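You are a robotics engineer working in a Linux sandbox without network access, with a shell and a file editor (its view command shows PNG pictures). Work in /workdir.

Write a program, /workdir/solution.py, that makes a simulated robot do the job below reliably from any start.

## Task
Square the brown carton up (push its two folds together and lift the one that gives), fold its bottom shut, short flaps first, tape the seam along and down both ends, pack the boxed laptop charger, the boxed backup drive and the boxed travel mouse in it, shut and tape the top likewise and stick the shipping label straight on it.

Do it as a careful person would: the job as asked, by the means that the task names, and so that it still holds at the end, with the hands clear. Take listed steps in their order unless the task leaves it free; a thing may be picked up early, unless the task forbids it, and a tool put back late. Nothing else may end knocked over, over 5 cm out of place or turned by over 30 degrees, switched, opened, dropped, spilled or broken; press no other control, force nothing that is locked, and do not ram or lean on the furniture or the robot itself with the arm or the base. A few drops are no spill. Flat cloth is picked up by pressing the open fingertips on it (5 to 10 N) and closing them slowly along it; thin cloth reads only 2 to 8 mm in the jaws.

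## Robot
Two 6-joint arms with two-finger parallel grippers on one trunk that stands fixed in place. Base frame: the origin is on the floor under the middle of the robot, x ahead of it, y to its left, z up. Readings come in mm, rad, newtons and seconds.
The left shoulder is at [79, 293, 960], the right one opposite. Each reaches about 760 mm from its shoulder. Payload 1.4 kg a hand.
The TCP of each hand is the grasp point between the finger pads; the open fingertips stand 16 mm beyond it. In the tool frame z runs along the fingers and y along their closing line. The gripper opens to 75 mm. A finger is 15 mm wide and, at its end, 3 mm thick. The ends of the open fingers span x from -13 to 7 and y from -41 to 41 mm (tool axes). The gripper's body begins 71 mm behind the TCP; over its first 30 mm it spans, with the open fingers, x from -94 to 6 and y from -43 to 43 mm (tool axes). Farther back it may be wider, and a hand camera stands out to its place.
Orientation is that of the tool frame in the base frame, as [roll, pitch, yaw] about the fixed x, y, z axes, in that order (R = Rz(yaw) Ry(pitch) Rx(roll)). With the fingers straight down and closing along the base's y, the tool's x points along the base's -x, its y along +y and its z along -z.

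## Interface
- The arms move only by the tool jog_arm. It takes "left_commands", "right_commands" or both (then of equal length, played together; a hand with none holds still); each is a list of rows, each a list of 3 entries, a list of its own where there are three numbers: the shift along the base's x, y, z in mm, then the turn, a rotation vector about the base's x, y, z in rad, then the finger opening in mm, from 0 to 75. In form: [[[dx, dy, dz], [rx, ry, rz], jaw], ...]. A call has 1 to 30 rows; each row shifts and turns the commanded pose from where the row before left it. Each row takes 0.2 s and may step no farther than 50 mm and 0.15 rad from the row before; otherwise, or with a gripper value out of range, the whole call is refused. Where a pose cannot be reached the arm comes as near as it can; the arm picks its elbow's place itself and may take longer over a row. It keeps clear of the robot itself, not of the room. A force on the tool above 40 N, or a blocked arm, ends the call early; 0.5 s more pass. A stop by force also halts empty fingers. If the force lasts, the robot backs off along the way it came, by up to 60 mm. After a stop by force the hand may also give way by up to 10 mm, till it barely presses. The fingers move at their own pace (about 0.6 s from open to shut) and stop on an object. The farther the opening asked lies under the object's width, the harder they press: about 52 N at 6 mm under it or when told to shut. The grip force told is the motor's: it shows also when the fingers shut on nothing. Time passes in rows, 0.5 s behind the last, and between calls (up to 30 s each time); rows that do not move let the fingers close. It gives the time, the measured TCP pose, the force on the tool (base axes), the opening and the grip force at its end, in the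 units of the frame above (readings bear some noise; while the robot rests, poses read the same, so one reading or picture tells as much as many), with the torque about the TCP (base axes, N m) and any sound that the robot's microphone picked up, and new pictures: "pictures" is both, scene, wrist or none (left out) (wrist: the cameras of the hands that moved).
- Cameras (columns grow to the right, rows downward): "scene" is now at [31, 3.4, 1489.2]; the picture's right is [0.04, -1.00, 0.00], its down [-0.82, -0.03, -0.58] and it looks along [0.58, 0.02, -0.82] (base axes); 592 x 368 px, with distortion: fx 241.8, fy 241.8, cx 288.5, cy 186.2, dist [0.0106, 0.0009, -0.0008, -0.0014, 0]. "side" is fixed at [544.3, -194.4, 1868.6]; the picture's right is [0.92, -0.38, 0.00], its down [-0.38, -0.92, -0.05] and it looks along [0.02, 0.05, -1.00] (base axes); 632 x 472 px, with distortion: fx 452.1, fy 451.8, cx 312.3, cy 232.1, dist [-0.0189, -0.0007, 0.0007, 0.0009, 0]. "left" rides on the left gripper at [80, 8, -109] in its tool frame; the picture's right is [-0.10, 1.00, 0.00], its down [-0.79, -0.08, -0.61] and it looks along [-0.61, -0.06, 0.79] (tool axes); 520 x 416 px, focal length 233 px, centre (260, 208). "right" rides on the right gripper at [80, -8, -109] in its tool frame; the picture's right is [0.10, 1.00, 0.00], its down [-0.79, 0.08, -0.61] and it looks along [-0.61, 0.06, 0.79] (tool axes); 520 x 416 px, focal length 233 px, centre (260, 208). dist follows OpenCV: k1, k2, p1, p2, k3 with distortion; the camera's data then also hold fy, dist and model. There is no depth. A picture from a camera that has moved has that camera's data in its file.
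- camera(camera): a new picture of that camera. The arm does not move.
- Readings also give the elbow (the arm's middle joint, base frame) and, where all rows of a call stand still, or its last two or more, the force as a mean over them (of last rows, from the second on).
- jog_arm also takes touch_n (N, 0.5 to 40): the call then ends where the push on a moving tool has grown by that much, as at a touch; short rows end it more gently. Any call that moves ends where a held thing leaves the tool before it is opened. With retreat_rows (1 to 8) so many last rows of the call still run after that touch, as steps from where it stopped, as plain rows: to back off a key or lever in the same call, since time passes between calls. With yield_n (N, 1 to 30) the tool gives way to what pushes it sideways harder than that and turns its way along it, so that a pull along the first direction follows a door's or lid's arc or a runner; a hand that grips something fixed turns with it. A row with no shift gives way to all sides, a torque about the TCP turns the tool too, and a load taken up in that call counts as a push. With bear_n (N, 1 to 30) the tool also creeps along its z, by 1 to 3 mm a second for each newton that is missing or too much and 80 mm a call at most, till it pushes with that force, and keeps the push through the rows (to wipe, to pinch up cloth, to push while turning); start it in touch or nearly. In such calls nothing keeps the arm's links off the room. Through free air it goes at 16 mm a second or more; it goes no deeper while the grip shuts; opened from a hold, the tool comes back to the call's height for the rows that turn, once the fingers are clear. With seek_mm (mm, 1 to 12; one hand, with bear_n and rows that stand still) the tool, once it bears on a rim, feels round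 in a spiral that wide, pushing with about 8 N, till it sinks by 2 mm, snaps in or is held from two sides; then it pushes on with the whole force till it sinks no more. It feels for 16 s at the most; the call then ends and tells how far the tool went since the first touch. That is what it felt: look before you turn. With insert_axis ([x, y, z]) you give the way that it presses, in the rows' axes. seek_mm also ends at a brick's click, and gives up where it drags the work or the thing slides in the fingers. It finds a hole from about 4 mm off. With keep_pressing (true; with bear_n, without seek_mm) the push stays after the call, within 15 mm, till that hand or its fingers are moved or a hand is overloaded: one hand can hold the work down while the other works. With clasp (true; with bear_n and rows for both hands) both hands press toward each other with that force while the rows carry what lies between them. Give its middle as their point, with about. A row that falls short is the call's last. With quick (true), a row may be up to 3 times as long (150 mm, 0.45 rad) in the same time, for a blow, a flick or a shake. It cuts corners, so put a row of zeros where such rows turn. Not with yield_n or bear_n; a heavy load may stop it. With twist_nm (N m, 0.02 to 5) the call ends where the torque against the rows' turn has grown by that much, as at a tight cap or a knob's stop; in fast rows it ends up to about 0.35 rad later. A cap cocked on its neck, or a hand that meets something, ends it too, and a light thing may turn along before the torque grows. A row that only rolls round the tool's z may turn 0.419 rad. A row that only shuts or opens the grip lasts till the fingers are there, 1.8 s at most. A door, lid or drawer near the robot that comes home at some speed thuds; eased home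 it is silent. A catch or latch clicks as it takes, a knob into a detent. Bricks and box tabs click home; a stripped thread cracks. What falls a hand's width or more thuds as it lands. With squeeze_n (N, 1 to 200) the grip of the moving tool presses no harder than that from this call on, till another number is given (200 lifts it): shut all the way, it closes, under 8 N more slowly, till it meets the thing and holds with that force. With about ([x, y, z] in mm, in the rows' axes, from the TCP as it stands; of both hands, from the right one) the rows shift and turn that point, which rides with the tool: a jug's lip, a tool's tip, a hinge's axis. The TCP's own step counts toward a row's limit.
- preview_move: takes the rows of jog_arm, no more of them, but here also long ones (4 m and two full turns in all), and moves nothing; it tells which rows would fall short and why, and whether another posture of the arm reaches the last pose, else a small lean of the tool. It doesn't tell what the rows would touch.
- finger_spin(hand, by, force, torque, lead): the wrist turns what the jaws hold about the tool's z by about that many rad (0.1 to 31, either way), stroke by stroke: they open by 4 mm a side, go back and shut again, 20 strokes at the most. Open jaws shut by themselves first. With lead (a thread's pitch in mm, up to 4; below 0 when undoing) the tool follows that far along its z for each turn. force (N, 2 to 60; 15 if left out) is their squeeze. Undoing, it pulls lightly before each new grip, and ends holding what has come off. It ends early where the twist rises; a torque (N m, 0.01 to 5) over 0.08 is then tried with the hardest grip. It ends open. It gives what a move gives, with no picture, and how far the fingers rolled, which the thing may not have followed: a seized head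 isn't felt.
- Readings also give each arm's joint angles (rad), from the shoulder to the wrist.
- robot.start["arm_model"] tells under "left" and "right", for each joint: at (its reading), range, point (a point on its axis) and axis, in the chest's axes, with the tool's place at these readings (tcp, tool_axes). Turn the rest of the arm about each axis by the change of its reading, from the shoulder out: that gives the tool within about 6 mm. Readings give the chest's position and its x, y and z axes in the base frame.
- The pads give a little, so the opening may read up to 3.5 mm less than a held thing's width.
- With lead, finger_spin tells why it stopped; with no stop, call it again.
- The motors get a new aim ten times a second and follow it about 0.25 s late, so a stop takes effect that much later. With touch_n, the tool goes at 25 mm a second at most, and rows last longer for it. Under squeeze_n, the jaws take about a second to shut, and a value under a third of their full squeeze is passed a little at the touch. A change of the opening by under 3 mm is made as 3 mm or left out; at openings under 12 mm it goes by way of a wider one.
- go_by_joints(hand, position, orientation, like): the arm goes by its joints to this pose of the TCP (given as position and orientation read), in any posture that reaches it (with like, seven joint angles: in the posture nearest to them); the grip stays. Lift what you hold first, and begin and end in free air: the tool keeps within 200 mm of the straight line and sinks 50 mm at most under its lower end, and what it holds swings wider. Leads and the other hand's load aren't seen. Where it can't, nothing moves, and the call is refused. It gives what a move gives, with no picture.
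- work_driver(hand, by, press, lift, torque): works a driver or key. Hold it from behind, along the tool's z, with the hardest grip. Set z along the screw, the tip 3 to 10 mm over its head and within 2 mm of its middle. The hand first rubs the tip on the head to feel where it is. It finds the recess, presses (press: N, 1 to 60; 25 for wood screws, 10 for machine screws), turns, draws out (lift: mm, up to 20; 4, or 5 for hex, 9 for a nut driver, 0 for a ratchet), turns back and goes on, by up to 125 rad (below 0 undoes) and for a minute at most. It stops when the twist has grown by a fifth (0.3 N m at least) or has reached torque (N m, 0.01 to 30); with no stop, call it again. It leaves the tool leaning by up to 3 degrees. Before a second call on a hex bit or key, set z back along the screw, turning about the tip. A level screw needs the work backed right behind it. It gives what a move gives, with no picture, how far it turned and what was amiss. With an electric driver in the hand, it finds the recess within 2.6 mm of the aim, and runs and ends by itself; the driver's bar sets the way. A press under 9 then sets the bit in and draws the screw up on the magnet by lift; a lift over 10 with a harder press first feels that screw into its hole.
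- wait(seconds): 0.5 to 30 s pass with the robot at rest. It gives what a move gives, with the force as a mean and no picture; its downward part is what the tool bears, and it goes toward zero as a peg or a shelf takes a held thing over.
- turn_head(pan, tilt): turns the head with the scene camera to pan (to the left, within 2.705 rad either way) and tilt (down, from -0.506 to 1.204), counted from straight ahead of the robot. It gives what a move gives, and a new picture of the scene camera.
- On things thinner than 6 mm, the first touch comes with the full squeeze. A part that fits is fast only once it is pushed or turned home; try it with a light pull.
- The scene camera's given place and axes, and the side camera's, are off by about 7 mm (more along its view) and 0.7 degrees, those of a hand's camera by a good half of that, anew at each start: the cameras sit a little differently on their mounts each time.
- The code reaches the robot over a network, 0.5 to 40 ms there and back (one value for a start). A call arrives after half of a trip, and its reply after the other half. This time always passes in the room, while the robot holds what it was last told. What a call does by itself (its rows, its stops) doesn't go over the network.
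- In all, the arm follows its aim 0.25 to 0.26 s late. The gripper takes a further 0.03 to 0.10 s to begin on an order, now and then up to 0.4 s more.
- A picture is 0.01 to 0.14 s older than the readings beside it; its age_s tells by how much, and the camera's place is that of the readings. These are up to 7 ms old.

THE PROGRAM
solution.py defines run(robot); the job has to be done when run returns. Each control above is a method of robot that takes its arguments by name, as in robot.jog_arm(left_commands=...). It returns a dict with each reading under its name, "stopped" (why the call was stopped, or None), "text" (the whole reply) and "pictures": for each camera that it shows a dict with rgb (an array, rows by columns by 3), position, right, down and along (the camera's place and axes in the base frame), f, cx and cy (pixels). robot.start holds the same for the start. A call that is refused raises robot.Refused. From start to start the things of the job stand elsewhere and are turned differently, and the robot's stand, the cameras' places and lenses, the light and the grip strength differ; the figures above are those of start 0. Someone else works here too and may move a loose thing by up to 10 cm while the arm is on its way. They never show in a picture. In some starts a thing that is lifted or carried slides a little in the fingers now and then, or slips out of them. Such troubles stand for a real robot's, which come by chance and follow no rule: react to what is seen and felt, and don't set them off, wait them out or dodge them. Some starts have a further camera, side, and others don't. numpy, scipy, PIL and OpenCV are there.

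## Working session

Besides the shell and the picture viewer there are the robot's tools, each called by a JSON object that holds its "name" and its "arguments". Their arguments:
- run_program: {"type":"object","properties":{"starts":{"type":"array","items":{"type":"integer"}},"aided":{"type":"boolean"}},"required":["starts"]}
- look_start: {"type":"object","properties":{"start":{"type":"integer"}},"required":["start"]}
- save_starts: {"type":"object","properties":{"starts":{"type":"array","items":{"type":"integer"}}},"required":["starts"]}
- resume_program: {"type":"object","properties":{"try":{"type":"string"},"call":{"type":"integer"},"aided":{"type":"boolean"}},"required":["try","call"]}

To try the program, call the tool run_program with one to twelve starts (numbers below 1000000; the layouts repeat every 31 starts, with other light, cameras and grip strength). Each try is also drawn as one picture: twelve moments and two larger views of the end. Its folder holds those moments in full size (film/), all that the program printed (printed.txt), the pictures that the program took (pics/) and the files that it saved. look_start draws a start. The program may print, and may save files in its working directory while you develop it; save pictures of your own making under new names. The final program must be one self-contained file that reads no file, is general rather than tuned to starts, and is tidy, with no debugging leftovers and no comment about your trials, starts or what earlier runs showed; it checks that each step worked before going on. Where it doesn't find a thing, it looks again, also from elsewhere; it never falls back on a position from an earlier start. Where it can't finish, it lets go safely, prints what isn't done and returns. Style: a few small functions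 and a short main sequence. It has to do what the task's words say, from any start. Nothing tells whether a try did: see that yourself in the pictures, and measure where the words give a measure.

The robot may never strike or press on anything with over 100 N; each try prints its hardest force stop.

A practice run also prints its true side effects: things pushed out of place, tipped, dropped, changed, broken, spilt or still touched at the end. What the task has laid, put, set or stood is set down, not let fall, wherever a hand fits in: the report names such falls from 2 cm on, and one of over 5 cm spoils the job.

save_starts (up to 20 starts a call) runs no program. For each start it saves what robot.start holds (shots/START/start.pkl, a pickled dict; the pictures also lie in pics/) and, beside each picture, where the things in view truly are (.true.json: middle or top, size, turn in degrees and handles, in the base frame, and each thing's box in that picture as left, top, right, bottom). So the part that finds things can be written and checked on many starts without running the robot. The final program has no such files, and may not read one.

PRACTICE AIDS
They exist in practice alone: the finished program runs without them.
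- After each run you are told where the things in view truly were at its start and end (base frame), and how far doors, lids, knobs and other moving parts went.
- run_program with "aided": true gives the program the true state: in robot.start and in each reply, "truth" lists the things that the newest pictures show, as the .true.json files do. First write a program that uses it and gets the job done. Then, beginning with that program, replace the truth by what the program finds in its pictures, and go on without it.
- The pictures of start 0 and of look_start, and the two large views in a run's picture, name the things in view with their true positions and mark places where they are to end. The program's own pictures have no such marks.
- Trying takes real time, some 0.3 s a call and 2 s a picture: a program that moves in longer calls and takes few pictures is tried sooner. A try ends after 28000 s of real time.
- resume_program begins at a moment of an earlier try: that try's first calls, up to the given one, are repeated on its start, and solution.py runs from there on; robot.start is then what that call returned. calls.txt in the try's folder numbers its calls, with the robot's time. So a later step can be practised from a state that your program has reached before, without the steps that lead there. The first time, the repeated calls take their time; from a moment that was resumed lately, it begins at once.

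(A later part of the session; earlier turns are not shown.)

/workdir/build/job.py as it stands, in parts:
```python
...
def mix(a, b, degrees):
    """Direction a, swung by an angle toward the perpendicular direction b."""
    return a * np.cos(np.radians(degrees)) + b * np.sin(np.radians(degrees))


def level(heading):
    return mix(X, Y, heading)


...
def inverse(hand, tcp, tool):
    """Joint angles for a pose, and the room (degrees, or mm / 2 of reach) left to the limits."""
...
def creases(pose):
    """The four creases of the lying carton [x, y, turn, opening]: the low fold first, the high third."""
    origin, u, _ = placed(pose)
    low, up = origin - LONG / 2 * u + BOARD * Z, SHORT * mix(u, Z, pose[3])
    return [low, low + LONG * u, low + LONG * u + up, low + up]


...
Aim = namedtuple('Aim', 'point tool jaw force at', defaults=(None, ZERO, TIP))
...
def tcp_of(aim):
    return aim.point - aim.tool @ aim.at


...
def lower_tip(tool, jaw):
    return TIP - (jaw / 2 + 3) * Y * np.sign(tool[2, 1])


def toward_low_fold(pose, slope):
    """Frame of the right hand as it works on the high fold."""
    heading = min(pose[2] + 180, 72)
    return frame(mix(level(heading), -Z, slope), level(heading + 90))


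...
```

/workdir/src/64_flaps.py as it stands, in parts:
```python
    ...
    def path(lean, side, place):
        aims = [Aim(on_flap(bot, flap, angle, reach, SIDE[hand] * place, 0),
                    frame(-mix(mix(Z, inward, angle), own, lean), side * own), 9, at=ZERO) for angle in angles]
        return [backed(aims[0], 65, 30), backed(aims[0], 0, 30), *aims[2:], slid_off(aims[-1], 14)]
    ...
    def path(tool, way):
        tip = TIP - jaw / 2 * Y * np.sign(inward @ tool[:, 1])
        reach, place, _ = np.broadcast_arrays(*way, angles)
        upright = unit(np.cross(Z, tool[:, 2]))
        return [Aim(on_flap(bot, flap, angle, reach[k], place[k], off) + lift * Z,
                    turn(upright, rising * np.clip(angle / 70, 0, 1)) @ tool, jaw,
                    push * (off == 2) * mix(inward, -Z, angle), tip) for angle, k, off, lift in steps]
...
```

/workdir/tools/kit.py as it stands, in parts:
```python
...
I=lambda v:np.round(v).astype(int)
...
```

View /workdir/runs/112_start3/film.png

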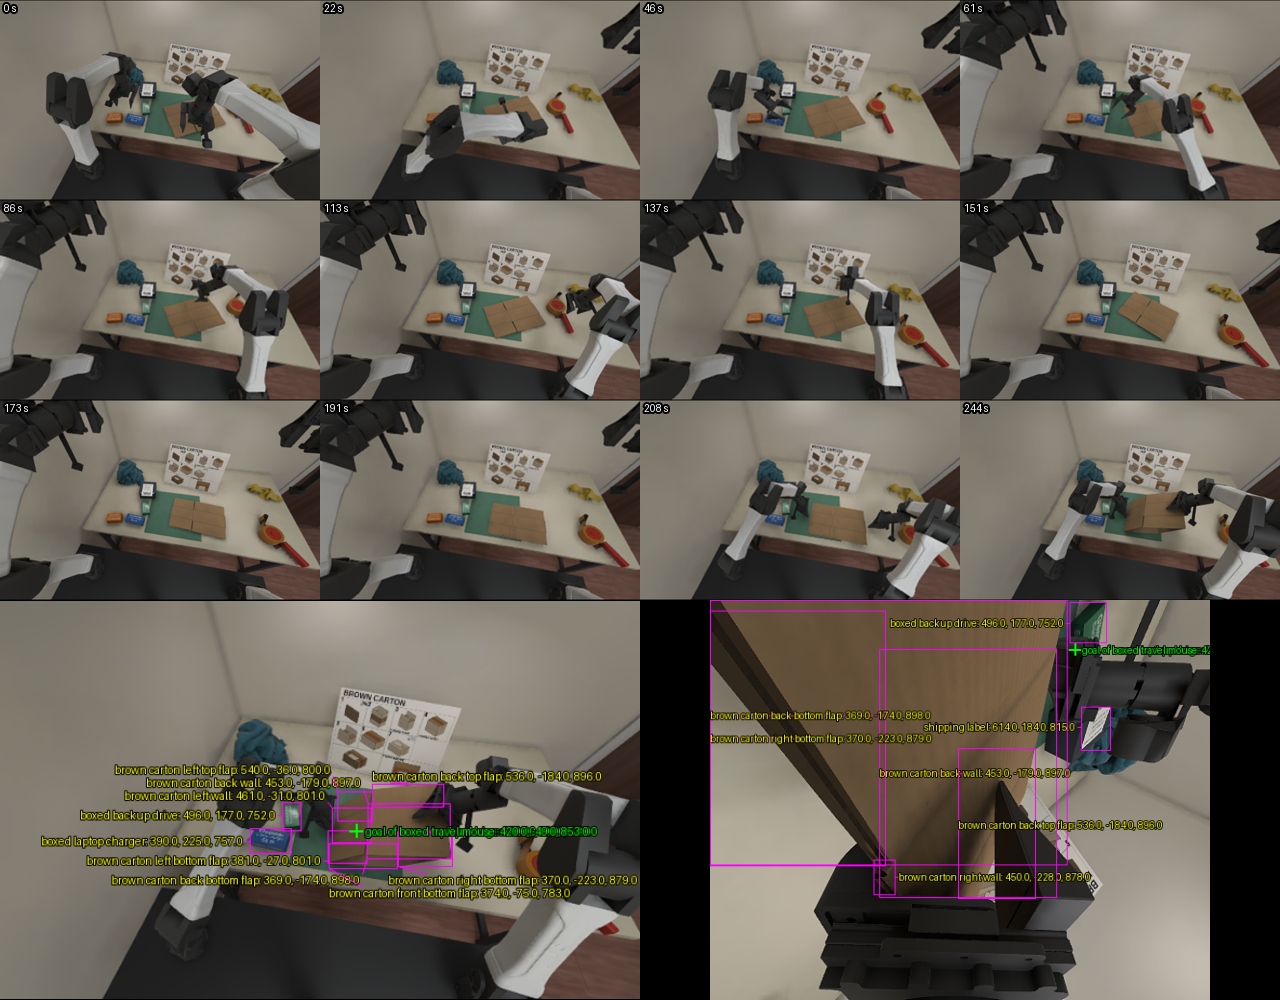

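```bash
cd /workdir && ls; ls runs/110_start0 | head -20; git log --oneline 2>/dev/null | head; grep -rn "def fork" -A5 --include=*.py . | grep -v "^./src\|^./build" | head -40
```

```text
__pycache__
build
pics
runs
shots
solution.py
src
start0
tools
v
calls.txt
film
film.png
log.txt
mark_111.0.pkl
mark_267.2.pkl
mark_312.8.pkl
mark_385.0.pkl
mark_456.9.pkl
pics
printed.txt
solution.py
--
```

```bash
cd /workdir && for s in 0 3 5 8 17 1 13; do echo == $s; grep -A7 "cracked" runs/112_start$s/log.txt | cut -c1-170 | head -9; done; echo; grep -A12 "cracked" runs/110_start17/log.txt | cut -c1-170 | head -14;  grep -A12 "cracked" runs/110_start3/log.txt | cut -c1-170 | head -14; ls runs/111_start17 runs/111_start17/pics | head -60
```

```text
== 0
   # cracked True [ 448.6 -155.7  -96.2   13.8]
fold_over:1299 228 r [ 422 -390  778] e [-1  7  2] [2 0 0] F [ 1 -2 -1] g34 
   ? stops so far: 1, the hardest at 42 N
   ? stopped in row 21 (right hand): the force on the tool passed its limit at 42 N (the readings are from after the stop); the commanded pose is now the measured one
  TROUBLE stopped in row 21 (right hand): the force on the tool passed its limit at 42 N (the readings are fro [] [array([ 488, -288,  891])]
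FAILED Trouble('stopped in row 21 (right hand): the force on the tool passed its limit at 42 N (the readings are from after the stop); the commanded pose is  [('steps', 1
   >  [ 469 -147  769] yaw -81.0 tilt 15  lw=40.1 
== 3
   # cracked True [459.  -88.6 -93.4  10.5]
fold_over:1299 240 r [ 441 -328  767] e [-3  6 -1] [2 1 0] F [ 2 -2  0] g34 
   ? stops so far: 1, the hardest at 47 N
   ? stopped in row 21 (right hand): the force on the tool passed its limit at 47 N (the readings are from after the stop); the commanded pose is now the measured one
  TROUBLE stopped in row 21 (right hand): the force on the tool passed its limit at 47 N (the readings are fro [] [array([ 451, -212,  886])]
FAILED Trouble('stopped in row 21 (right hand): the force on the tool passed its limit at 47 N (the readings are from after the stop); the commanded pose is  [('steps', 1
   >  [458 -80 782] yaw -93.0 tilt 22  lw=25.7 
== 5
   # cracked True [ 460.2 -161.   -94.2   13.7]
fold_over:1299 219 r [ 439 -396  776] e [-3  8  1] [2 0 0] F [ 0 -1 -1] g34 
   ? stops so far: 1, the hardest at 47 N
   ? stopped in row 20 (right hand): the force on the tool passed its limit at 47 N (the readings are from after the stop); the commanded pose is now the measured one
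  TROUBLE stopped in row 20 (right hand): the force on the tool passed its limit at 47 N (the readings are fro [] [array([ 450, -282,  888])]
FAILED Trouble('stopped in row 20 (right hand): the force on the tool passed its limit at 47 N (the readings are from after the stop); the commanded pose is  [('steps', 1
   >  [ 459 -153  782] yaw -94.0 tilt 22  lw=26.5 
== 8
   # cracked True [ 462.7 -151.7  -94.9   10.2]
fold_over:1299 198 r [ 438 -389  767] e [-4  8  0] [2 1 0] F [ 0 -2 -2] g34 
   ? stops so far: 1, the hardest at 50 N
   ? stopped in row 22 (right hand): the force on the tool passed its limit at 50 N (the readings are from after the stop); the commanded pose is now the measured one
  TROUBLE stopped in row 22 (right hand): the force on the tool passed its limit at 50 N (the readings are fro [] [array([ 449, -274,  888])]
FAILED Trouble('stopped in row 22 (right hand): the force on the tool passed its limit at 50 N (the readings are from after the stop); the commanded pose is  [('steps', 1
   >  [ 460 -141  785] yaw -96.0 tilt 24  lw=23.0 
== 17
   # cracked True [ 462.9 -145.6  -91.5   12.8]
fold_over:1299 213 r [ 455 -384  775] e [-2  6  2] [2 1 0] F [ 1 -2 -1] g34 
fold_over:1300 217 r [ 472 -274  866] e [ 12 -21  -2] [-4 -6  3] F [ -2 -20  15] g63 
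fold_over:1302 219 l [456 -23 736] e [-1 18 -8] [4 1 1] F [ 1 10  5] g0 
fold_over:1303 221 l [451  53 822] e [ -7  24 -22] [7 2 0] F [-2  5 -6] g0 
   ? stopped in row 5 (right hand): the held thing left the tool; the commanded pose is now the measured one
   # harmless stopped in row 5 (right hand): the held thing left the tool; the commanded pose is now the measured one
go:896 225 l [ 439  299 1332] e [ 0 -1 -5] [-1  1 -1] F [ 0  0 -1] g0 
== 1
   # cracked True [ 442.7 -141.7  -94.5   13.1]
fold_over:1299 211 r [ 425 -378  776] e [1 7 2] [2 1 0] F [ 0  0 -1] g34 
fold_over:1300 216 r [ 447 -268  864] e [ 13 -19  -3] [-4 -4  2] F [ -1 -19  14] g66 
fold_over:1302 218 l [447 -25 737] e [ 1 12 -7] [3 0 1] F [3 7 2] g0 
fold_over:1303 219 l [446  61 819] e [ -6  28 -25] [8 1 1] F [ 0  5 -6] g0 
   ? stopped in row 5 (right hand): the held thing left the tool; the commanded pose is now the measured one
   # harmless stopped in row 5 (right hand): the held thing left the tool; the commanded pose is now the measured one
go:896 224 l [ 437  297 1333] e [-3 -2 -5] [-1  1 -1] F [ 0  0 -1] g0 
== 13
   # cracked True [ 473.3 -158.3  -97.9   12.6]
fold_over:1299 217 r [ 440 -409  767] e [ 0 -8 -5] [-2  0  1] F [-2 -6  1] g35 
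fold_over:1300 223 r [ 455 -260  863] e [-4  5 -5] [0 0 1] F [-2 -1  1] g48 
fold_over:1302 224 l [487 -48 737] e [-1  6 -7] [2 0 0] F [ 2  0 -1] g0 
fold_over:1303 226 l [494  18 840] e [-3  3 -4] [1 0 0] F [-1  0  0] g0 
go:896 231 l [ 438  298 1335] e [-2 -2 -3] [-1  1 -1] F [ 1 -1  1] g0 
succeeds:30 235 r [ 470 -168  828] e [-2  4  0] [1 0 1] F [-2 -3 10] g48 
   > over [ 487 -144  742] yaw -99.0 tilt 0  lw=135.0 

   # cracked True [ 459.  -141.   -91.6   13.8]
fold_over:1289 206 r [ 451 -377  778] e [-1  8  3] [2 0 0] F [ 0 -2 -1] g34 
   ? stops so far: 1, the hardest at 40 N
   ? stopped in row 21 (right hand): the force on the tool passed its limit at 40 N (the readings are from after the stop); the commanded pose is now the measured one
  TROUBLE stopped in row 21 (right hand): the force on the tool passed its limit at 40 N (the readings are fro [] [array([ 463, -244,  884])]
FAILED Trouble('stopped in row 21 (right hand): the force on the tool passed its limit at 40 N (the readings are from after the stop); the commanded pose is  [('steps', 1
   >  [ 462 -140  743] yaw -89.0 tilt 1  lw=88.8 
   # cracked True [ 459.7 -108.7  -92.3   12.6]
fold_over:1289 250 r [ 451 -361  770] e [ 1 -8 -3] [-2 -1  1] F [-2 -9  1] g34 
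fold_over:1290 255 r [ 452 -212  872] e [-3  3 -2] [1 0 1] F [ 1 -2  5] g34 
fold_over:1292 257 l [456  -1 737] e [-2  5 -7] [2 0 0] F [ 4  0 -2] g0 
fold_over:1293 259 l [461  64 838] e [ 0  0 -6] [0 0 0] F [2 0 0] g0 
go:887 263 l [ 438  296 1336] e [-2 -3 -2] [-1  1 -1] F [1 1 0] g0 
succeeds:30 266 r [ 459 -115  835] e [-1  3  3] [2 0 1] F [-3 -4 12] g34 
   > over [463 -96 742] yaw -92.0 tilt 0  lw=135.0 
fold_over:1297 269 r [ 456 -220  872] e [ 1  0 -3] [-1  0 -1] F [-1 -1 -1] g34 
fold_over:1298 271 r [ 453 -283  917] e [ 0 -2 -3] [-1  0 -1] F [-2  1  1] g34 
go:887 272 l [ 437  296 1338] e [-3 -3  0] [-1  1 -1] F [ 0  0 -1] g0 
go:887 276 r [ 440 -301 1333] e [ 0 -1 -5] [0 1 0] F [1 0 1] g34 
   # ease left 25 (-71, 55, 0)
runs/111_start17:
calls.txt
film
film.png
log.txt
mark_208.2.pkl
pics
printed.txt
solution.py

runs/111_start17/pics:
058_scene.json
058_scene.png
059_right.json
059_right.png
073_scene.json
073_scene.png
074_right.json
074_right.png
079_right.json
079_right.png
081_scene.json
081_scene.png
084_scene.json
084_scene.png
085_right.json
085_right.png
089_right.json
089_right.png
092_scene.json
092_scene.png
095_scene.json
095_scene.png
096_left.json
096_left.png
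121_right.json
121_right.png
123_side.json
123_side.png
125_side.json
125_side.png
127_side.json
127_side.png
129_side.json
129_side.png
131_side.json
131_side.png
134_side.json
134_side.png
136_side.json
136_side.png
138_side.json
138_side.png
141_side.json
141_side.png
148_side.json
148_side.png
150_side.json
150_side.png
152_side.json
```

```bash
cd /workdir && for s in 0 5 6 9 10 11 19 30; do echo == $s; grep -A2 "cracked" runs/110_start$s/log.txt | cut -c1-150 | tail -3; done; grep -A60 "MARK cracked" runs/111_start17/log.txt | cut -c1-150 | head -50; cat tools/kit.py | sed -n 1,110p
```

```text
== 0
   # cracked True [ 443.  -154.8  -94.6   12.3]
fold_over:1289 230 r [ 425 -407  766] e [ 1 -8 -6] [-2 -1  1] F [-2 -7  0] g34 
fold_over:1290 235 r [ 429 -257  872] e [-5  4 -2] [1 1 1] F [ 0 -2  4] g34 
== 5
   # cracked True [ 462.6 -155.8  -93.8   10.5]
fold_over:1289 214 r [ 444 -395  766] e [-2  6 -2] [2 1 0] F [ 1 -2 -1] g34 
fold_over:1290 219 r [ 449 -257  872] e [-6  5 -2] [1 1 1] F [ 0 -2  4] g32 
== 6
   # cracked True [ 442.8 -103.3  -90.6   12.5]
fold_over:1289 212 r [ 437 -340  773] e [-3  8  1] [2 1 0] F [ 2 -2 -1] g34 
fold_over:1290 217 r [ 438 -207  873] e [-4  4 -1] [1 0 1] F [ 2 -1  5] g31 
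== 9
   # cracked True [ 449.8 -151.5  -92.9   12.5]
fold_over:1289 232 r [ 436 -388  775] e [-1  8  2] [2 0 0] F [ 1 -3  0] g34 
fold_over:1290 237 r [ 436 -255  872] e [-8  3 -2] [0 1 1] F [ 0 -2  4] g34 
== 10
   # cracked True [ 447.9 -153.1  -96.5   13.1]
fold_over:1289 229 r [ 420 -387  775] e [0 9 1] [2 0 1] F [ 0 -1 -1] g34 
fold_over:1290 234 r [ 433 -254  872] e [-3  5 -3] [1 1 1] F [ 1 -2  4] g34 
== 11
   # cracked True [ 447.  -142.6  -95.1   13.3]
fold_over:1289 185 r [ 423 -379  775] e [-2  7  1] [2 0 0] F [ 0 -3  0] g34 
fold_over:1290 190 r [ 432 -245  872] e [-5  4 -2] [1 1 2] F [ 0 -3  3] g35 
== 19
   # cracked True [ 472.1 -149.2  -93.    14.3]
fold_over:1289 255 r [ 458 -383  779] e [-1  9  2] [2 0 0] F [ 0 -3  0] g34 
fold_over:1290 259 r [ 461 -249  872] e [-6  7 -2] [1 1 1] F [ 2 -2  5] g35 
== 30
   # cracked True [ 460.3 -158.1  -92.1   13.9]
fold_over:1289 199 r [ 452 -394  778] e [1 7 2] [2 1 0] F [ 2 -3 -1] g34 
fold_over:1290 204 r [ 456 -263  873] e [ 0  2 -2] [1 0 1] F [ 2 -3  4] g34 
MARK cracked call 101 t 208.2
   > cracked [ 457 -139  742] yaw -90.0 tilt 0  lw=12.8 
slow:12 210 r [ 448 -411  774] e [-2 -1  1] [-1  1  0] F [-1  1  1] g34 
   > step [ 457 -139  742] yaw -90.0 tilt 0  lw=12.8 
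slow:12 211 r [ 450 -390  768] e [-1 -5 -4] [-1  0  1] F [ 1 -2  0] g34 
   > step [ 458 -139  742] yaw -90.0 tilt 0  lw=13.5 
slow:12 212 r [ 451 -378  774] e [0 7 2] [2 0 0] F [ 2 -2 -1] g34 
   > step [ 458 -139  742] yaw -90.0 tilt 0  lw=19.3 
slow:12 213 r [ 451 -360  806] e [0 6 0] [2 0 0] F [ 1 -4  1] g34 
   > step [ 458 -139  742] yaw -90.0 tilt 0  lw=33.3 
slow:12 216 r [ 453 -334  838] e [1 7 5] [ 2 -1  0] F [-2 -3  0] g35 
   > step [ 459 -139  745] yaw -90.0 tilt 2  lw=46.1 
slow:12 217 r [ 459 -323  859] e [  5 -10   4] [ 0 -3  1] F [ -2 -20  10] g33 
   > step [ 460 -139  751] yaw -89.0 tilt 5  lw=48.7 
slow:12 219 r [ 461 -288  871] e [ 6 -7  1] [-1 -3  2] F [  1 -14   7] g39 
   > step [ 460 -140  746] yaw -89.0 tilt 2  lw=69.1 
   ? stopped in row 4 (right hand): the held thing left the tool; the commanded pose is now the measured one
   # harmless stopped in row 4 (right hand): the held thing left the tool; the commanded pose is now the measured one
slow:12 222 r [ 452 -243  872] e [-4  4 -3] [1 1 1] F [ 0 -2  5] g33 
slow:12 222 r [ 452 -243  872] e [-4  4 -3] [1 1 1] F [ 0 -2  5] g33 
   > step [ 459 -140  743] yaw -90.0 tilt 1  lw=95.0 
slow:13 223 l [456 -32 754] e [ 0  6 10] [0 1 1] F [ 1  1 -1] g0 
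slow:13 225 l [458  30 860] e [ 0 -2 16] [-2  2  1] F [ 0  0 -1] g0 
go:887 229 l [ 438  297 1360] e [-2 -2 23] [-2  1 -2] F [ 0  0 -1] g0 
   # ANCHOR left [-1.8 -2.5 22.7]
slow:12 231 r [ 453 -214  865] e [-5  0 -5] [1 1 1] F [2 1 7] g33 
   > step [ 459 -140  742] yaw -90.0 tilt 0  lw=108.5 
slow:12 233 r [ 453 -185  853] e [-6 -3 -5] [-1  1  1] F [-1  0  4] g32 
   > step [ 459 -140  742] yaw -90.0 tilt 0  lw=122.9 
slow:12 234 r [ 452 -166  839] e [-7 -3 -7] [-1  1  1] F [-3  0  3] g32 
   > step [ 459 -140  742] yaw -90.0 tilt 0  lw=133.2 
slow:12 235 r [ 453 -147  834] e [-7  2  2] [2 1 1] F [-2 -5 15] g32 
   > step [ 462 -127  742] yaw -90.0 tilt 0  lw=135.0 
   > over [ 462 -127  742] yaw -90.0 tilt 0  lw=135.0 
slow:12 236 r [ 455 -178  841] e [ -4  -6 -11] [-3  1  0] F [3 1 0] g32 
   > step [ 464 -151  742] yaw -91.0 tilt 0  lw=131.8 
slow:12 238 r [ 457 -209  856] e [  0  -6 -11] [-3  1  0] F [2 0 0] g32 
   > step [ 465 -158  742] yaw -91.0 tilt 0  lw=120.2 
slow:12 239 r [ 457 -239  868] e [ 1 -3 -7] [-2  0  0] F [-1  1  3] g32 
   > step [ 465 -158  742] yaw -91.0 tilt 0  lw=107.2 
slow:12 241 r [ 458 -255  873] e [ 2 -3 -2] [-1  0  0] F [-2  1  1] g35 
   > step [ 465 -158  742] yaw -91.0 tilt 0  lw=97.6 
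slow:13 242 r [ 453 -313  919] e [ 0 -1  0] [-1  0  0] F [-2  1  0] g35 
go:887 244 l [ 439  297 1335] e [ 0 -3 -3] [0 1 0] F [0 0 0] g0 
go:887 248 r [ 441 -298 1329] e [ 1  2 -8] [0 1 0] F [ 1 -1  2] g35 
   # ease left 25 (-73, 55, 0)
go:887 252 l [ 421   -5 1051] e [3 0 3] [ 0 -1  1] F [-2  2 -1] g75 
   # ease right 25 (47, 55, 0)
go:887 255 r [ 365 -246 1046] e [ 2 -3 -2] [ 0 -1 -1] F [0 0 1] g75 
slow:13 256 l [ 421   -5 1052] e [3 0 3] [ 0 -1  1] F [-2  1 -1] g75 
"dev harness: logging, truth, checkpoints"
import sys,os,glob,pickle,time,traceback
sys.path[:0]=['/workdir/build']
import job
from job import *
np.set_printoptions(precision=1,suppress=True,linewidth=200)
def log(*a):
    with open('log.txt','a') as f: print(*a,file=f)
I=lambda v:np.round(v).astype(int)
class Proxy:
    def __init__(s,robot): s.r=robot;s.start=robot.start;s.Refused=robot.Refused;s.said=set();s.calls=0;s.truth={};s.seen=set();s.note(robot.start)
    def note(s,r):
        if r.get('truth'): s.seen={t['name'] for t in r['truth']}
        for t in r.get('truth') or []: s.truth[t['name']]=t
    def __getattr__(s,n):
        def f(**k):
            r=getattr(s.r,n)(**k);s.calls+=1;s.note(r)
            for l in r.get('text','').split('\n'):
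                if any(w in l.lower() for w in('sound','heard','microphone')) and l.strip()!='heard: rip': log('   ~',l[:150])
                elif n=='jog_arm' and not re.match(r'(time|left_|right_|chest|head pan|heard|$)',l) and l[:40] not in s.said: s.said.add(l[:40]);log('   ?',l[:500])
            return r
        return f
class Dev(Bot):
    heard=[]
    def play(s,stages,hold,**k):
        steps=stages[0]
        try: Bot.play(s,stages,hold,**k)
        except Trouble as e: log('  TROUBLE',str(e)[:100],[l[:400] for l in s.reply['text'].split('\n') if 'reach' in l],[I(s.where(h).point) for h in steps]);raise
        fr=[f for f in traceback.extract_stack() if f.name not in('play','move','travel','grip')][-1]
        for h in steps if fr.name not in('to','roll_over') else ():
            a=s.aims[h];w=s.where(h,a.at);q,m=inverse(h,tcp_of(a),a.tool)
            log('%s:%d'%(fr.name[:9],fr.lineno),'%.0f'%s.reply['time'],h[0],I(w.point),'e',I(w.point-a.point),I(np.degrees(rotvec(w.tool@a.tool.T))),'F',I(s.force(h)),'g%.0f'%s.gap(h),'!!%d'%m if m<3 else '')
    def miss(s):
        T=s.robot.truth;w=[T.get('brown carton '+n) for n in('left wall','right wall')]
        if None in w or not w[0]['name'] in s.robot.seen or not w[1]['name'] in s.robot.seen: return ''
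        a,c=[np.array(x['centre']) for x in w];p=s.belief['carton'];e=p[:2]-(a+c)[:2]/2
        return 'ERR along %.1f across %.1f yaw %.1f'%(e@level(p[2])[:2],e@level(p[2]-90)[:2],wrap(p[2]-heading_of(a-c),180))
    def errs(s): return errs(s.belief,{k:v for k,v in s.robot.truth.items()})
    def snap(s,c):
        v=Bot.snap(s,c);return v
    def mark(s,name):
        s.reply=s.robot.wait(seconds=0.5);d={k:v for k,v in s.__dict__.items() if k not in('robot','reply')}
        pickle.dump((d,s.robot.calls,s.robot.truth,[s.reply[h+'_position'] for h in HANDS]),open('mark_%.1f.pkl'%s.reply['time'],'wb'));log('MARK',name,'call',s.robot.calls,'t',s.reply['time'])
    def show(s,tag='',cam='side'):
        r=s.robot.camera(camera=cam if cam in s.robot.start['pictures'] or s.has_side else 'scene');T=s.robot.truth;t=T.get('brown carton')
        if t: log('   >',tag,I(t['centre']),'yaw',t['yaw'],'tilt',t.get('tilt'),'old'*('brown carton' not in s.robot.seen),' '.join('%s=%s'%(''.join(w[0] for w in n.split()[2:]),t['now']) for n,t in sorted(T.items()) if 'now' in t and n in s.robot.seen and 'back wall' not in n and 'right wall' not in n and abs(t['now'])>1.5),[n for n in s.robot.seen if 'tape' in n and n!='red tape gun'] or '')
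def begin(robot):
    p=Proxy(robot);st=robot.start
    if st['time']>0:
        found=[]
        for f in sorted(glob.glob('/workdir/runs/*/mark_*.pkl'))[::-1]:
            dt=abs(float(f.split('mark_')[1][:-4])-st['time'])
            if dt<.35:
                d,n,T,pos=pickle.load(open(f,'rb'));found.append((dt+max(np.abs(np.array(x)-st[h+'_position']).max() for h,x in zip(HANDS,pos)),len(found),f,d,n,T))
        if found and min(found)[0]<3:
            e,_,f,d,n,T=min(found)
            if e>.4:log('state mismatch',e,f)
            b=Dev.__new__(Dev);b.__dict__.update(d);b.loads={h:Load(*l) for h,l in b.loads.items()};b.__dict__.setdefault('homes',{});b.robot=p;b.reply=st;p.calls=n;p.truth={**T,**p.truth};return b
        raise SystemExit('NO STATE %s %s %s'%(st['time'],st['left_position'],st['right_position']))
    b=Dev(p);b.has_side='side' in st['pictures'];return b
def describe(tool):
    heading, slope = heading_of(tool[:, 2]), np.degrees(np.arcsin(-tool[2, 2]))
    return round(heading), round(slope), round(heading_of((reaching(heading, slope).T @ tool)[:, 0]))
job.describe=describe;BOT=[];_refine=job.refine
def logged_refine(belief,views,reaches,names=None,rough=False):
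    r=_refine(belief,views,reaches,names,rough)
    if BOT and not rough:
        f=sys._getframe(1);n=f.f_locals.get('name','carton');who=f.f_code.co_name
        if who=='survey': log('   # fits',{k:round(float(v),2) for k,v in r.items()})
        else: log('   # fit',who,n,'%.2f'%r[n],belief[n],BOT[0].miss() if n=='carton' and len(belief[n])==8 else '')
    return r
job.refine=logged_refine
def note(s,*a): log('   #',*a)
Dev.note=note
def truths(T):
    o={}
    for n,k in(('charger','boxed laptop charger'),('drive','boxed backup drive'),('mouse','boxed travel mouse'),('feeder','shipping label'),('carton','brown carton')):
        if k in T:o[n]=np.r_[T[k]['centre'][:2],T[k]['yaw']]
    if 'red tape gun' in T:t=T['red tape gun'];o['gun']=np.r_[(t['centre']+38.5*level(t['yaw'])+9.5*level(t['yaw']+90))[:2],t['yaw']]
    return o
def errs(belief,T):
    s=''
    for n,t in truths(T).items():
        if n in belief.slots:
            e=belief[n][:3]-t;e[2]=wrap(e[2],360 if n in('gun','feeder') else 180);s+=' %s %s'%(n[:2],e)
    return s
def pin(b):
    "shift the belief's gauge onto the truth (dev only)"
    T=truths(b.robot.truth);d=np.mean([T[n][:2]-b.belief[n][:2] for n in ITEMS],0);B=b.belief
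    for n in B.slots:B.mean[B.slots[n][6:8] if n in HANDS else B.slots[n][:2]]+=d
    log('pinned',d,errs(B,b.robot.truth))

def guard(f):
    def run(robot):
        b=begin(robot);BOT[:]=[b]
        try: f(b)
        except Exception as e:
            fr=traceback.extract_tb(e.__traceback__);log('FAILED',repr(e)[:150],[(x.name,x.lineno) for x in fr[2:8]]);b.show()
    return run
class DryRobot:
    "kinematic stand-in: goes exactly where it is told"
    Refused=RuntimeError
    def __init__(s,b): s.b=b;s.truth={};s.seen=set();s.calls=0;s.t=0;s.start=dict(pictures={})
    def reply(s,**k):
        r=dict(time=s.t,stopped=None,text='')
        for h in HANDS:
            p,R=s.b.sent[h];r.update({h+'_position':p,h+'_orientation':Rotation.from_matrix(R).as_euler('xyz'),h+'_joint angles':np.insert(inverse(h,p,R)[0],2,0),h+'_finger_gap':max(s.b.jaws[h],s.gap),h+'_contact_force':ZERO})
        return r
    gap=2.5
    def jog_arm(s,**k): s.t+=.5+.2*len(k.get('left_commands',k.get('right_commands')));return s.reply()
```

```bash
cd /workdir && cat > /tmp/a.py <<'EOF'
import sys; sys.path.insert(0,'/workdir/tools')
from kit import *
for slope in (50,56,62,68):
  out=[]
  for pose in ([430,-110,-85],[470,-110,-85],[430,-190,-100],[470,-190,-100],[470,-190,-85],[470,-110,-100],[450,-150,-93]):
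    pose=np.array([*pose,13.]);u=level(pose[2]);foot=creases(pose)[1];tool=toward_low_fold(pose,slope);drop=44*np.cos(np.radians(slope))
    r=[]
    for a in (10,45,90,138):
        p=foot+150*mix(u,Z,a)+2*Z+2*u-drop*(Z+u/np.tan(np.radians(max(slope,a))))
        r.append(inverse('right',tcp_of(Aim(p,tool,at=lower_tip(tool,38))),tool)[1])
    out.append(I(r).tolist())
  print(slope,out)
EOF
python3 /tmp/a.py; cat src/64_flaps.py; grep -B12 "FAILED" runs/112_start13/log.txt >/dev/null; sed -n '/MARK 3/,$p' runs/112_start13/log.txt | cut -c1-170
```

```text
50 [[47, 42, 47, 53], [36, 37, 43, 53], [37, 32, 37, 49], [34, 29, 34, 50], [16, 22, 30, 50], [48, 43, 46, 53], [40, 35, 41, 51]]
56 [[46, 39, 43, 59], [35, 34, 38, 56], [40, 32, 36, 55], [35, 29, 32, 50], [17, 21, 28, 49], [49, 41, 42, 57], [41, 34, 38, 56]]
62 [[45, 37, 39, 55], [34, 32, 34, 49], [41, 33, 34, 51], [37, 29, 30, 46], [17, 21, 26, 45], [49, 39, 37, 50], [41, 33, 35, 51]]
68 [[44, 35, 34, 48], [33, 29, 29, 42], [43, 33, 32, 46], [38, 29, 27, 41], [18, 20, 23, 40], [48, 37, 33, 43], [42, 32, 31, 45]]


# ---------------------------------------------------------------- folding flaps

LEFT_END, RIGHT_END, NEAR, FAR = range(4)
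LEANS = {'left': (70, 80, 60, 50, 40, 30, 20, 10, 0), 'right': (-25, -15, -35, -5)}


def rim(bot):
    return bot.belief.shapes['carton'].args[0]


def hinge(bot, flap):
    return hinges(rim(bot), bot.belief['carton'])[flap]


def on_flap(bot, flap, angle, reach, along, off):
    """A point off the middle plane of an upper flap that is folded in by an angle."""
    middle, half, inward = hinge(bot, flap)
    return middle + along * unit(half) + reach * mix(Z, inward, angle) + off * mix(-inward, Z, angle)


def scene_with(bot, angles, touched=(), held=None):
    """The obstacles as they are once some flaps stand at other angles, without a flap that is held."""
    pose = bot.belief['carton']
    pose[4 + np.array(list(angles), int)] = list(angles.values())
    return obstacles(bot, ['carton']) + [(*faces(solid), k // 2 in touched)
                                         for k, solid in enumerate(box_shape(rim(bot), pose)) if (k - 1) / 2 != held]


def believe_flaps(bot, angles):
    for flap, angle in angles.items():
        bot.belief.mean[bot.belief.slots['carton'][4 + flap]] = angle


def wall_pose(bot, flap):
    middle, half, _ = hinge(bot, flap)
    return [*middle[:2], heading_of(half)]


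def carried(aim, start, goal):
    """An aim that rides with a thing from one pose on the bench to another."""
    spin = turn(Z, goal[2] - start[2])
    return aim._replace(point=on_bench(goal) + spin @ (aim.point - on_bench(start)), tool=spin @ aim.tool)


def believe_near_wall(bot, wall, skew):
    middle = on_bench(wall) + (SHORT + BOARD) / 2 * level(wall[2] - 90 + skew)
    bot.belief.mean[bot.belief.slots['carton'][:4]] = *middle[:2], wall[2], skew


def pinch_flap(bot, hand, flap, angles=(), reach=58, shared=2, others={}):
    """Pinch a long flap at the hand's own end and bear down; gives aims that swing it through some angles.

    The other hand stays where it is for the first few of the steps. It is then away, and other
    flaps may be at other angles.
    """
    _, half, inward = hinge(bot, flap)
    own, now = SIDE[hand] * unit(half), bot.belief['carton'][4 + flap]
    angles = [now, now, *angles]

    def path(lean, side, place):
        aims = [Aim(on_flap(bot, flap, angle, reach, SIDE[hand] * place, 0),
                    frame(-mix(mix(Z, inward, angle), own, lean), side * own), 9, at=ZERO) for angle in angles]
        return [backed(aims[0], 65, 30), backed(aims[0], 0, 30), *aims[2:], slid_off(aims[-1], 14)]
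    first, then = (scene_with(bot, changes, [flap, LEFT_END, RIGHT_END], flap) for changes in ({}, others))
    aims = choose(bot, hand, (path(lean, side, place) for place in (85, 75, 65, 55) for lean in LEANS[hand]
                              for side in (1, -1)), [first] * shared + [then] * len(angles),
                  [bot.where(other_hand(hand))] * shared + [None] * len(angles), 14)
    aims = approach(bot, hand, flap, aims)
    bot.move(12, **{hand: aims[:2]})
    if not 0.7 < bot.grip(hand, 0) < 8:
        raise Trouble('the flap is not in the fingers')
    bot.move(**{hand: bot.shifted(hand, force=-3 * Z)})
    return [aim._replace(jaw=None, force=-3 * Z) for aim in aims[2:-1]]


def slid_off(aim, jaw=None):
    """The fingertips drawn back along the fingers; a hand that lies low raises its wrist meanwhile."""
    fingers = aim.tool[:, 2]
    return Aim(tcp_of(aim) + aim.tool @ TIP - 55 * fingers,
               turn(unit(np.cross(Z, fingers)), 20 * (fingers[2] > -0.4)) @ aim.tool, jaw)


def withdraw(bot, hand, jaw=None):
    """Ease off, open the jaws if told, and draw the hand back."""
    if jaw:
        bot.move(hold=3, **{hand: bot.shifted(hand, force=ZERO, jaw=jaw)})
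    bot.move(15, **{hand: slid_off(bot.shifted(hand, (0 if jaw else 30) * Z))})


def flap_path(bot, hand, flap, angles, ways, tools, jaw=0, others={}, beside=(), rising=0, push=3):
    """Aims that swing a flap through some angles with a fingertip, by the clearest of the tools and ways.

    A way is the reach from the hinge and the place along it, for all angles or for each. With open
    jaws the flap stands between the fingers, and the outer finger pushes it. The last aim also has
    to suit the angles of other flaps, and later aims of the other hand, if these are given. The fingers
    get steeper by rising as the flap goes down.
    """
    inward, now = hinge(bot, flap)[2], bot.belief['carton'][4 + flap]
    steps = [(now, 0, 30, 45 if jaw else 10), (now, 0, 25, 0), (now, 0, 4, 0)]
    steps += [(angle, k, 2, 0) for k, angle in enumerate(angles)]

    def path(tool, way):
        tip = TIP - jaw / 2 * Y * np.sign(inward @ tool[:, 1])
        reach, place, _ = np.broadcast_arrays(*way, angles)
        upright = unit(np.cross(Z, tool[:, 2]))
        return [Aim(on_flap(bot, flap, angle, reach[k], place[k], off) + lift * Z,
                    turn(upright, rising * np.clip(angle / 70, 0, 1)) @ tool, jaw,
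                    push * (off == 2) * mix(inward, -Z, angle), tip) for angle, k, off, lift in steps]
    scenes = [scene_with(bot, {flap: step[0]}, [flap]) for step in steps[:-1]]
    scenes.append(scene_with(bot, {flap: angles[-1], **others}, range(max(flap, RIGHT_END) + 1 + (flap == NEAR))))
    paths = (aims + aims[-1:] * len(beside) for tool in tools for way in ways for aims in [path(tool, way)])
    return choose(bot, hand, paths, scenes + scenes[-1:] * len(beside),
                  [bot.where(other_hand(hand))] * len(steps) + list(beside), 20)[:len(steps)]


def approach(bot, hand, flap, aims):
    """Go to the first of some aims at a flap and look at the carton; gives the aims as they should then be."""
    go(bot, hand, aims[0])
    before = wall_pose(bot, flap)
    check_carton(bot)
    return [carried(aim, before, wall_pose(bot, flap)) for aim in aims]


def check_carton(bot):
    return glance(bot, CAMERAS, 'carton', [7, 7, 3, 2, 5, 5, 3, 3], (26, 18, 12, 7, 4))


def press_flap(bot, hand, flap, angles, *plan, **options):
    """Swing a flap down with a fingertip; if the tip is held up on the way, draw back and begin anew."""
    for _ in range(3):
        aims = approach(bot, hand, flap, flap_path(bot, hand, flap, angles, *plan, **options))
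        bot.move(10, **{hand: aims[:3]})
        miss = bot.follow(hand, aims[3:])
        bot.show(hand)
        if np.hypot(*miss[:2]) < 14 and miss[2] < 22:
            return believe_flaps(bot, {flap: angles[-1]})
        bot.note('RETRY press', flap, miss)
        withdraw(bot, hand)
        believe_flaps(bot, {flap: 33})
    raise Trouble('a flap does not go down')


def straddling(closing, slopes, twists=(0,)):
    """Tool frames whose jaws close along a level direction."""
    ahead = np.cross(closing, Z)
    return [frame(fingers, side * np.cross(turn(Z, twist) @ closing, fingers)) for twist in twists for slope in slopes
            for fingers in [turn(Z, twist) @ mix(ahead, -Z, slope)] for side in (1, -1)]


def draw_to(bot, place):
    """Draw the carton to its place by the near flap, bend that flap clear of the short ones, and keep hold."""
    go(bot, 'right', REST)
    aims = pinch_flap(bot, 'left', NEAR, (0, -12, -20, -8), 65, 3)
    wall = [*(on_bench(place) + (SHORT + BOARD) / 2 * level(place[2] + 90))[:2], place[2]]
    aims = [carried(aim, wall_pose(bot, NEAR), wall) for aim in aims]
    bot.move(6, 0.04, left=[bot.shifted('left', force=ZERO), aims[0]._replace(force=ZERO)])
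    bot.move(8, left=aims[1:])
    believe_flaps(bot, {NEAR: -7})
    believe_near_wall(bot, wall, bot.belief['carton'][3])
    check_carton(bot)


def shut_short_flaps(bot):
    """Fold the short flaps, each while the other hand holds the near flap; the right hand ends on both."""
    draw_to(bot, work_place(bot))
    believe_near_wall(bot, wall_pose(bot, NEAR), 0)
    heading = bot.belief['carton'][2]
    swing, beside_near = (22, 45, 70, 90), [((62, 60, 55, 50), (-57, -57, -55, -50))]
    aims = flap_path(bot, 'right', RIGHT_END, swing, beside_near,
                     [reaching(heading - off, slope, roll) for slope in (60, 55, 65, 50) for off in range(20, 111, 10)
                      for roll in range(-90, 91, 15)], rising=12)
    go(bot, 'right', aims[0])
    bot.move(10, right=aims[1:])
    bot.show('right')
    bot.move(15, right=aims[0]._replace(point=aims[-1].point + 70 * Z - 50 * level(heading)))
    withdraw(bot, 'left', 30)
    go(bot, 'left', REST)
    believe_flaps(bot, {NEAR: -2, RIGHT_END: 52})
    bot.show('free')
    bot.move(right=pinch_flap(bot, 'right', NEAR, (-7,))[0]._replace(force=-8 * Z))
    believe_flaps(bot, {NEAR: -6})
    press_flap(bot, 'left', LEFT_END, swing, [((62, 60, 55, 45), (-45, -45, -40, -35))],
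               [reaching(heading - off, slope, roll) for slope in (40, 45, 50) for off in (190, 200, 180, 210)
                for roll in (-90, 90, -60, 60)], push=4)
    withdraw(bot, 'right', 30)
    believe_flaps(bot, {NEAR: -2})
    press_flap(bot, 'right', RIGHT_END, (65, 78, 92), [(68, s) for s in (-25, -30, -20, -15, -10)],
               straddling(level(heading), (70, 75, 65, 80, 85)), 75, {FAR: 40})
    withdraw(bot, 'left')
    bot.show('covered')


def crease_far_flap(bot):
    """Fold the far flap over the short ones and draw the carton to its place by it; half folded, it keeps them down."""
    aims, place = pinch_flap(bot, 'left', FAR, (14, 27, 40, 58, 74, 57, 40), shared=5), work_place(bot)
    bot.move(10, left=aims[:3])
    withdraw(bot, 'right')
    go(bot, 'right', REST)
    bot.move(10, left=aims[3:5])
    aims = [carried(aim, bot.belief['carton'], place) for aim in aims[4:]]
    bot.move(6, 0.04, left=aims[0])
    bot.move(10, left=aims[1:])
    bot.belief.mean[bot.belief.slots['carton'][:3]] = place
    believe_flaps(bot, {FAR: 33, LEFT_END: 83, RIGHT_END: 85})
    withdraw(bot, 'left', 30)
    bot.show('creased')


def shut_long_flaps(bot):
    """Crease each long flap and press it down while the other hand holds the carton; the left hand ends on both."""
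    crease_far_flap(bot)
    crease = pinch_flap(bot, 'left', NEAR, (15, 30, 46, 60, 74, 57, 38), others={FAR: 90})
    bear_down(bot, 9)
    cover = (bot, 'left', NEAR, (55, 72, 90), [(55, s) for s in (50, 65)],
             straddling(level(bot.belief['carton'][2] - 90), (50, 40, 60, 30), (0, 10, 20, -10)), 45)
    standing = bot.belief['carton'][6:]
    believe_flaps(bot, {FAR: 90, NEAR: 33})
    later = [flap_path(*cover)[-1], crease[4]]
    believe_flaps(bot, dict(zip((NEAR, FAR), standing)))
    press_flap(bot, 'right', FAR, (46, 58, 69, 80, 90), [(62, s) for s in (-35, -55)], TOOLS, beside=later, push=5)
    bot.move(right=bot.shifted('right', force=-10 * Z))
    believe_flaps(bot, {LEFT_END: 90, RIGHT_END: 90})
    bot.show('far down')
    bot.move(10, left=crease)
    believe_flaps(bot, {NEAR: 33})
    withdraw(bot, 'left', 30)
    bot.show('released')
    press_flap(*cover)
    bear_down(bot, 12)
    withdraw(bot, 'right')
    go(bot, 'right', REST)
MARK 3 fold the short bottom flaps call 208 t 389.4
   # ease left 0 (-49, 10, -7)
go:895 391 l [ 360 -116 1016] e [ 4 -2 -2] [ 0 -1  1] F [ 0  0 -2] g0 
go:896 395 l [435 -23 972] e [-1  2 -4] [1 1 1] F [ 2 -2  0] g30 
   # fit glance carton 0.49 [ 475.3 -196.5  132.5   -1.2   89.4   96.5   -1.7   -5.8] ERR along 0.7 across -3.0 yaw 0.1
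pinch_fla:1445 398 l [480 -76 969] e [-1  2  5] [ 0 -1  0] F [-2  2  0] g30 
pinch_fla:1446 400 l [481 -77 969] e [0 1 4] [ 0 -1  0] F [-1  1  1] g3 
pinch_fla:1448 400 l [482 -76 968] e [1 2 4] [ 0 -1  0] F [ 1 -2  6] g3 
crease_fa:1572 403 l [ 447 -116  973] e [-1 -7 22] [-9  1  0] F [-3  6 12] g11 
withdraw:1463 405 r [ 439 -228  977] e [ 1  3 -5] [-1  0  0] F [2 0 1] g75 
go:896 409 r [ 439 -294 1328] e [  0   6 -10] [-1  1  1] F [-1  0 -1] g75 
crease_fa:1575 411 l [ 434 -125  978] e [-1 -5 55] [-17  -3  -1] F [-2  4 16] g20 
crease_fa:1577 413 l [423 -97 975] e [ 1 -3 52] [-16  -3   0] F [ 3 -3 10] g20 
crease_fa:1578 415 l [441 -80 976] e [ 5  2 24] [-6 -3  3] F [1 1 4] g9 
withdraw:1462 416 l [436 -81 960] e [1 1 9] [-2 -2  1] F [0 1 1] g30 
withdraw:1463 417 l [406 -56 958] e [ 1  2 -1] [ 0 -1  0] F [ 0  0 -2] g30 
   > creased [ 428 -253  861] yaw -34.0 tilt 90  bbf=1.7 ftf=6.1 lbf=58.4 lw=87.9 rbf=36.2 
   # ease left 3 (-48, 10, 2)
go:895 420 l [ 313 -121 1051] e [-1  2 -5] [ 2  0 -1] F [ 1 -1  0] g30 
go:896 422 l [ 302 -111  976] e [-1 -1  0] [1 0 0] F [ 0 -1  1] g30 
   # fit glance carton 0.11 [ 485.  -179.9  137.9   -2.8   67.8   65.3   -6.    35.3] ERR along -1.5 across 15.6 yaw -8.2
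pinch_fla:1445 425 l [ 366 -177  969] e [0 2 4] [-1 -1  1] F [-1  1  0] g30 
pinch_fla:1446 426 l [ 366 -177  968] e [-1  2  3] [-1  0  0] F [0 0 0] g0 
FAILED Trouble('the flap is not in the fingers') [('steps', 139), ('shut_long_flaps', 1588), ('pinch_flap', 1447)]
   >  [ 428 -253  861] yaw -34.0 tilt 90  bbf=1.7 ftf=6.1 lbf=58.4 lw=87.9 rbf=36.2 
```

```bash
cd /workdir && sed -n '/MARK 2/,/MARK 3/p' runs/112_start13/log.txt | cut -c1-170; ls runs/112_start13/pics | tail -32 | grep png | tr '\n' ' '
```

```text
MARK 2 stand it bottom up call 142 t 299.2
go:896 302 r [ 438 -294 1332] e [-1  6 -6] [-1  1  1] F [ 0  0 -2] g75 
   # ease left 14 (-50, 50, -1)
go:896 305 l [ 314 -109 1020] e [-3  1 -2] [ 1  1 -1] F [ 1 -1  1] g30 
   # fit glance carton 0.35 [ 466.7 -171.   131.6  -19.3   -2.     1.7    3.1   -3.2] ERR along -2.0 across -1.5 yaw 0.4
pinch_fla:1445 308 l [ 343 -142  971] e [-3  2 -1] [1 0 0] F [-1  2 -1] g30 
pinch_fla:1446 309 l [ 345 -141  972] e [-2  2  0] [1 0 0] F [-1  1  0] g3 
pinch_fla:1448 310 l [ 344 -141  973] e [-2  3  1] [0 0 0] F [0 0 9] g3 
draw_to:1532 312 l [ 352 -165  972] e [-3  1  0] [ 0  0 -1] F [-2  2  0] g3 
draw_to:1533 314 l [ 348 -171  971] e [0 1 0] [1 0 0] F [ 1 -2  7] g3 
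   # fit glance carton 0.26 [ 473.8 -191.   131.3  -17.2    0.8   -1.9   -4.    -4.1] ERR along 0.9 across -4.2 yaw 0.7
   # ease right -4 (51, 60, -60)
go:896 321 r [ 512 -312  973] e [ 2  2 -1] [ 0 -1 -1] F [-1  0  1] g0 
shut_shor:1549 325 r [ 477 -242  918] e [16  5 13] [ 0 -5  2] F [-2  3 21] g0 
   > right [ 406 -221  861] yaw -48.0 tilt 90  bbf=-7.7 fbf=-8.9 lw=85.5 rbf=73.1 
shut_shor:1551 327 r [ 495 -283  973] e [ 1  2 -2] [0 0 0] F [-2  0 -2] g0 
withdraw:1462 328 l [ 347 -173  972] e [-1 -1  1] [0 0 0] F [0 0 0] g30 
withdraw:1463 330 l [ 331 -162 1003] e [ 2 -4  0] [ 0  0 -1] F [ 2 -2  2] g30 
go:896 334 l [ 440  302 1332] e [ 0  2 -5] [0 1 1] F [2 0 2] g30 
   > free [ 403 -224  861] yaw -47.0 tilt 90  bbf=-6.7 lw=82.0 rbf=36.1 
   # ease right 14 (-44, 65, 5)
go:895 339 r [ 535 -247 1204] e [ 0  3 -2] [-1  0  1] F [0 0 0] g0 !!0
go:896 342 r [ 439 -265 1020] e [ 0  3 -3] [-1  1  0] F [1 1 0] g30 
   # fit glance carton 0.49 [ 468.4 -185.   133.    -4.1   -6.2   51.7   -1.    -5.2] ERR along -5.3 across -1.7 yaw 0.7
pinch_fla:1445 345 r [ 463 -294  966] e [-2  3  1] [0 0 0] F [0 1 0] g30 
pinch_fla:1446 346 r [ 463 -293  966] e [-2  4  1] [-1  0  0] F [-2  0  1] g2 
pinch_fla:1448 347 r [ 463 -293  966] e [-2  3  1] [0 0 0] F [0 0 9] g2 
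shut_shor:1556 348 r [ 460 -297  965] e [-2  3  1] [0 0 0] F [ 1  0 15] g2 
   # ease left 20 (-49, 40, -90)
go:896 353 l [ 334 -105  971] e [-3  1  0] [ 1  0 -1] F [0 2 1] g0 
   # fit glance carton 0.41 [ 465.2 -181.   133.    -7.7   -1.2   65.2   -6.7   -6.8] ERR along 0.1 across -3.1 yaw 0.4
press_fla:1508 356 l [ 349 -117  966] e [0 3 2] [0 0 1] F [ 0  1 -1] g0 
follow:690 357 l [ 368 -143  963] e [0 3 2] [0 0 0] F [-3  5  2] g0 
follow:690 359 l [ 378 -158  949] e [-1  6  2] [1 0 0] F [-6  9  9] g0 
follow:690 360 l [ 392 -174  942] e [ 2 -1 18] [-2 -1  0] F [-6 12 15] g0 
follow:690 361 l [ 392 -174  939] e [  4 -13  34] [-6 -3 -1] F [-5  9 16] g0 
   > left [ 414 -240  861] yaw -48.0 tilt 90  bbf=-6.8 fbf=-7.0 lbf=47.9 lw=80.7 rbf=35.7 
   # RETRY press 0 [  2.6 -14.   33.6]
withdraw:1463 363 l [ 364 -129  970] e [ 1 -1  0] [0 0 0] F [ 1 -2  0] g0 
   # ease left 20 (-49, 50, -90)
go:896 365 l [ 359 -136  984] e [-1  0  3] [-1 -1 -1] F [-1  2  0] g0 
   # fit glance carton 0.34 [ 475.7 -197.   132.6   -9.2   22.6   65.1   -5.6   -7.2] ERR along 0.8 across -3.1 yaw 0.6
press_fla:1508 368 l [ 382 -164  958] e [-1  4  0] [1 1 1] F [-2  3  0] g0 
follow:690 369 l [ 381 -161  961] e [ 4  0 -1] [0 0 1] F [ 1 -2  1] g0 
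follow:690 370 l [ 387 -176  950] e [1 1 4] [0 0 0] F [-3  5  3] g0 
follow:690 372 l [ 401 -185  928] e [ 4 -1  5] [-1  0  0] F [-3  3  5] g0 
follow:690 373 l [ 401 -179  909] e [ 5 -4  4] [-1 -1  1] F [ 1 -1  3] g0 
   > left [ 414 -237  861] yaw -48.0 tilt 90  bbf=-6.8 fbf=-6.1 lbf=87.3 lw=87.6 rbf=35.7 
withdraw:1462 374 r [ 460 -299  961] e [-2  1 -4] [-1  1  0] F [0 0 0] g29 
withdraw:1463 376 r [ 450 -290  996] e [ 1  3 -5] [0 0 1] F [0 1 0] g29 
   # ease right 5 (41, 65, 0)
go:896 380 r [ 494 -250 1003] e [-1  1 -1] [ 0 -1 -1] F [-1  0  0] g75 
   # fit glance carton 0.43 [ 469.7 -189.9  131.9   -2.7   89.8   62.3   -1.1   -7.2] ERR along 0.1 across -3.0 yaw 0.3
press_fla:1508 383 r [ 480 -240  930] e [ 0  2 -5] [0 1 1] F [2 1 0] g75 
follow:690 384 r [ 472 -238  925] e [-7  3 -9] [0 2 0] F [2 0 1] g75 
follow:690 385 r [ 472 -235  915] e [-8  4 -4] [0 2 0] F [1 1 3] g75 
follow:690 386 r [ 470 -233  900] e [-11   6  -3] [1 2 0] F [-3  3 10] g74 
   > right [ 418 -244  861] yaw -48.0 tilt 90  bbf=-6.8 lbf=93.6 lw=87.5 rbf=49.9 
withdraw:1463 388 l [ 375 -148  971] e [ 1  0 -6] [0 0 0] F [ 0  0 -2] g0 
   > covered [ 419 -245  861] yaw -48.0 tilt 90  bbf=-6.8 lbf=94.1 lw=87.6 rbf=50.3 
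   > done 3 [ 419 -245  861] yaw -48.0 tilt 90  bbf=-6.8 lbf=94.1 lw=87.6 rbf=50.3 
MARK 3 fold the short bottom flaps call 208 t 389.4
213_right.png 219_side.png 223_scene.png 224_left.png 225_right.png 230_side.png 232_side.png 233_side.png 237_scene.png 238_left.png 239_right.png 252_side.png 255_scene.png 256_left.png 257_right.png 260_side.png 
```

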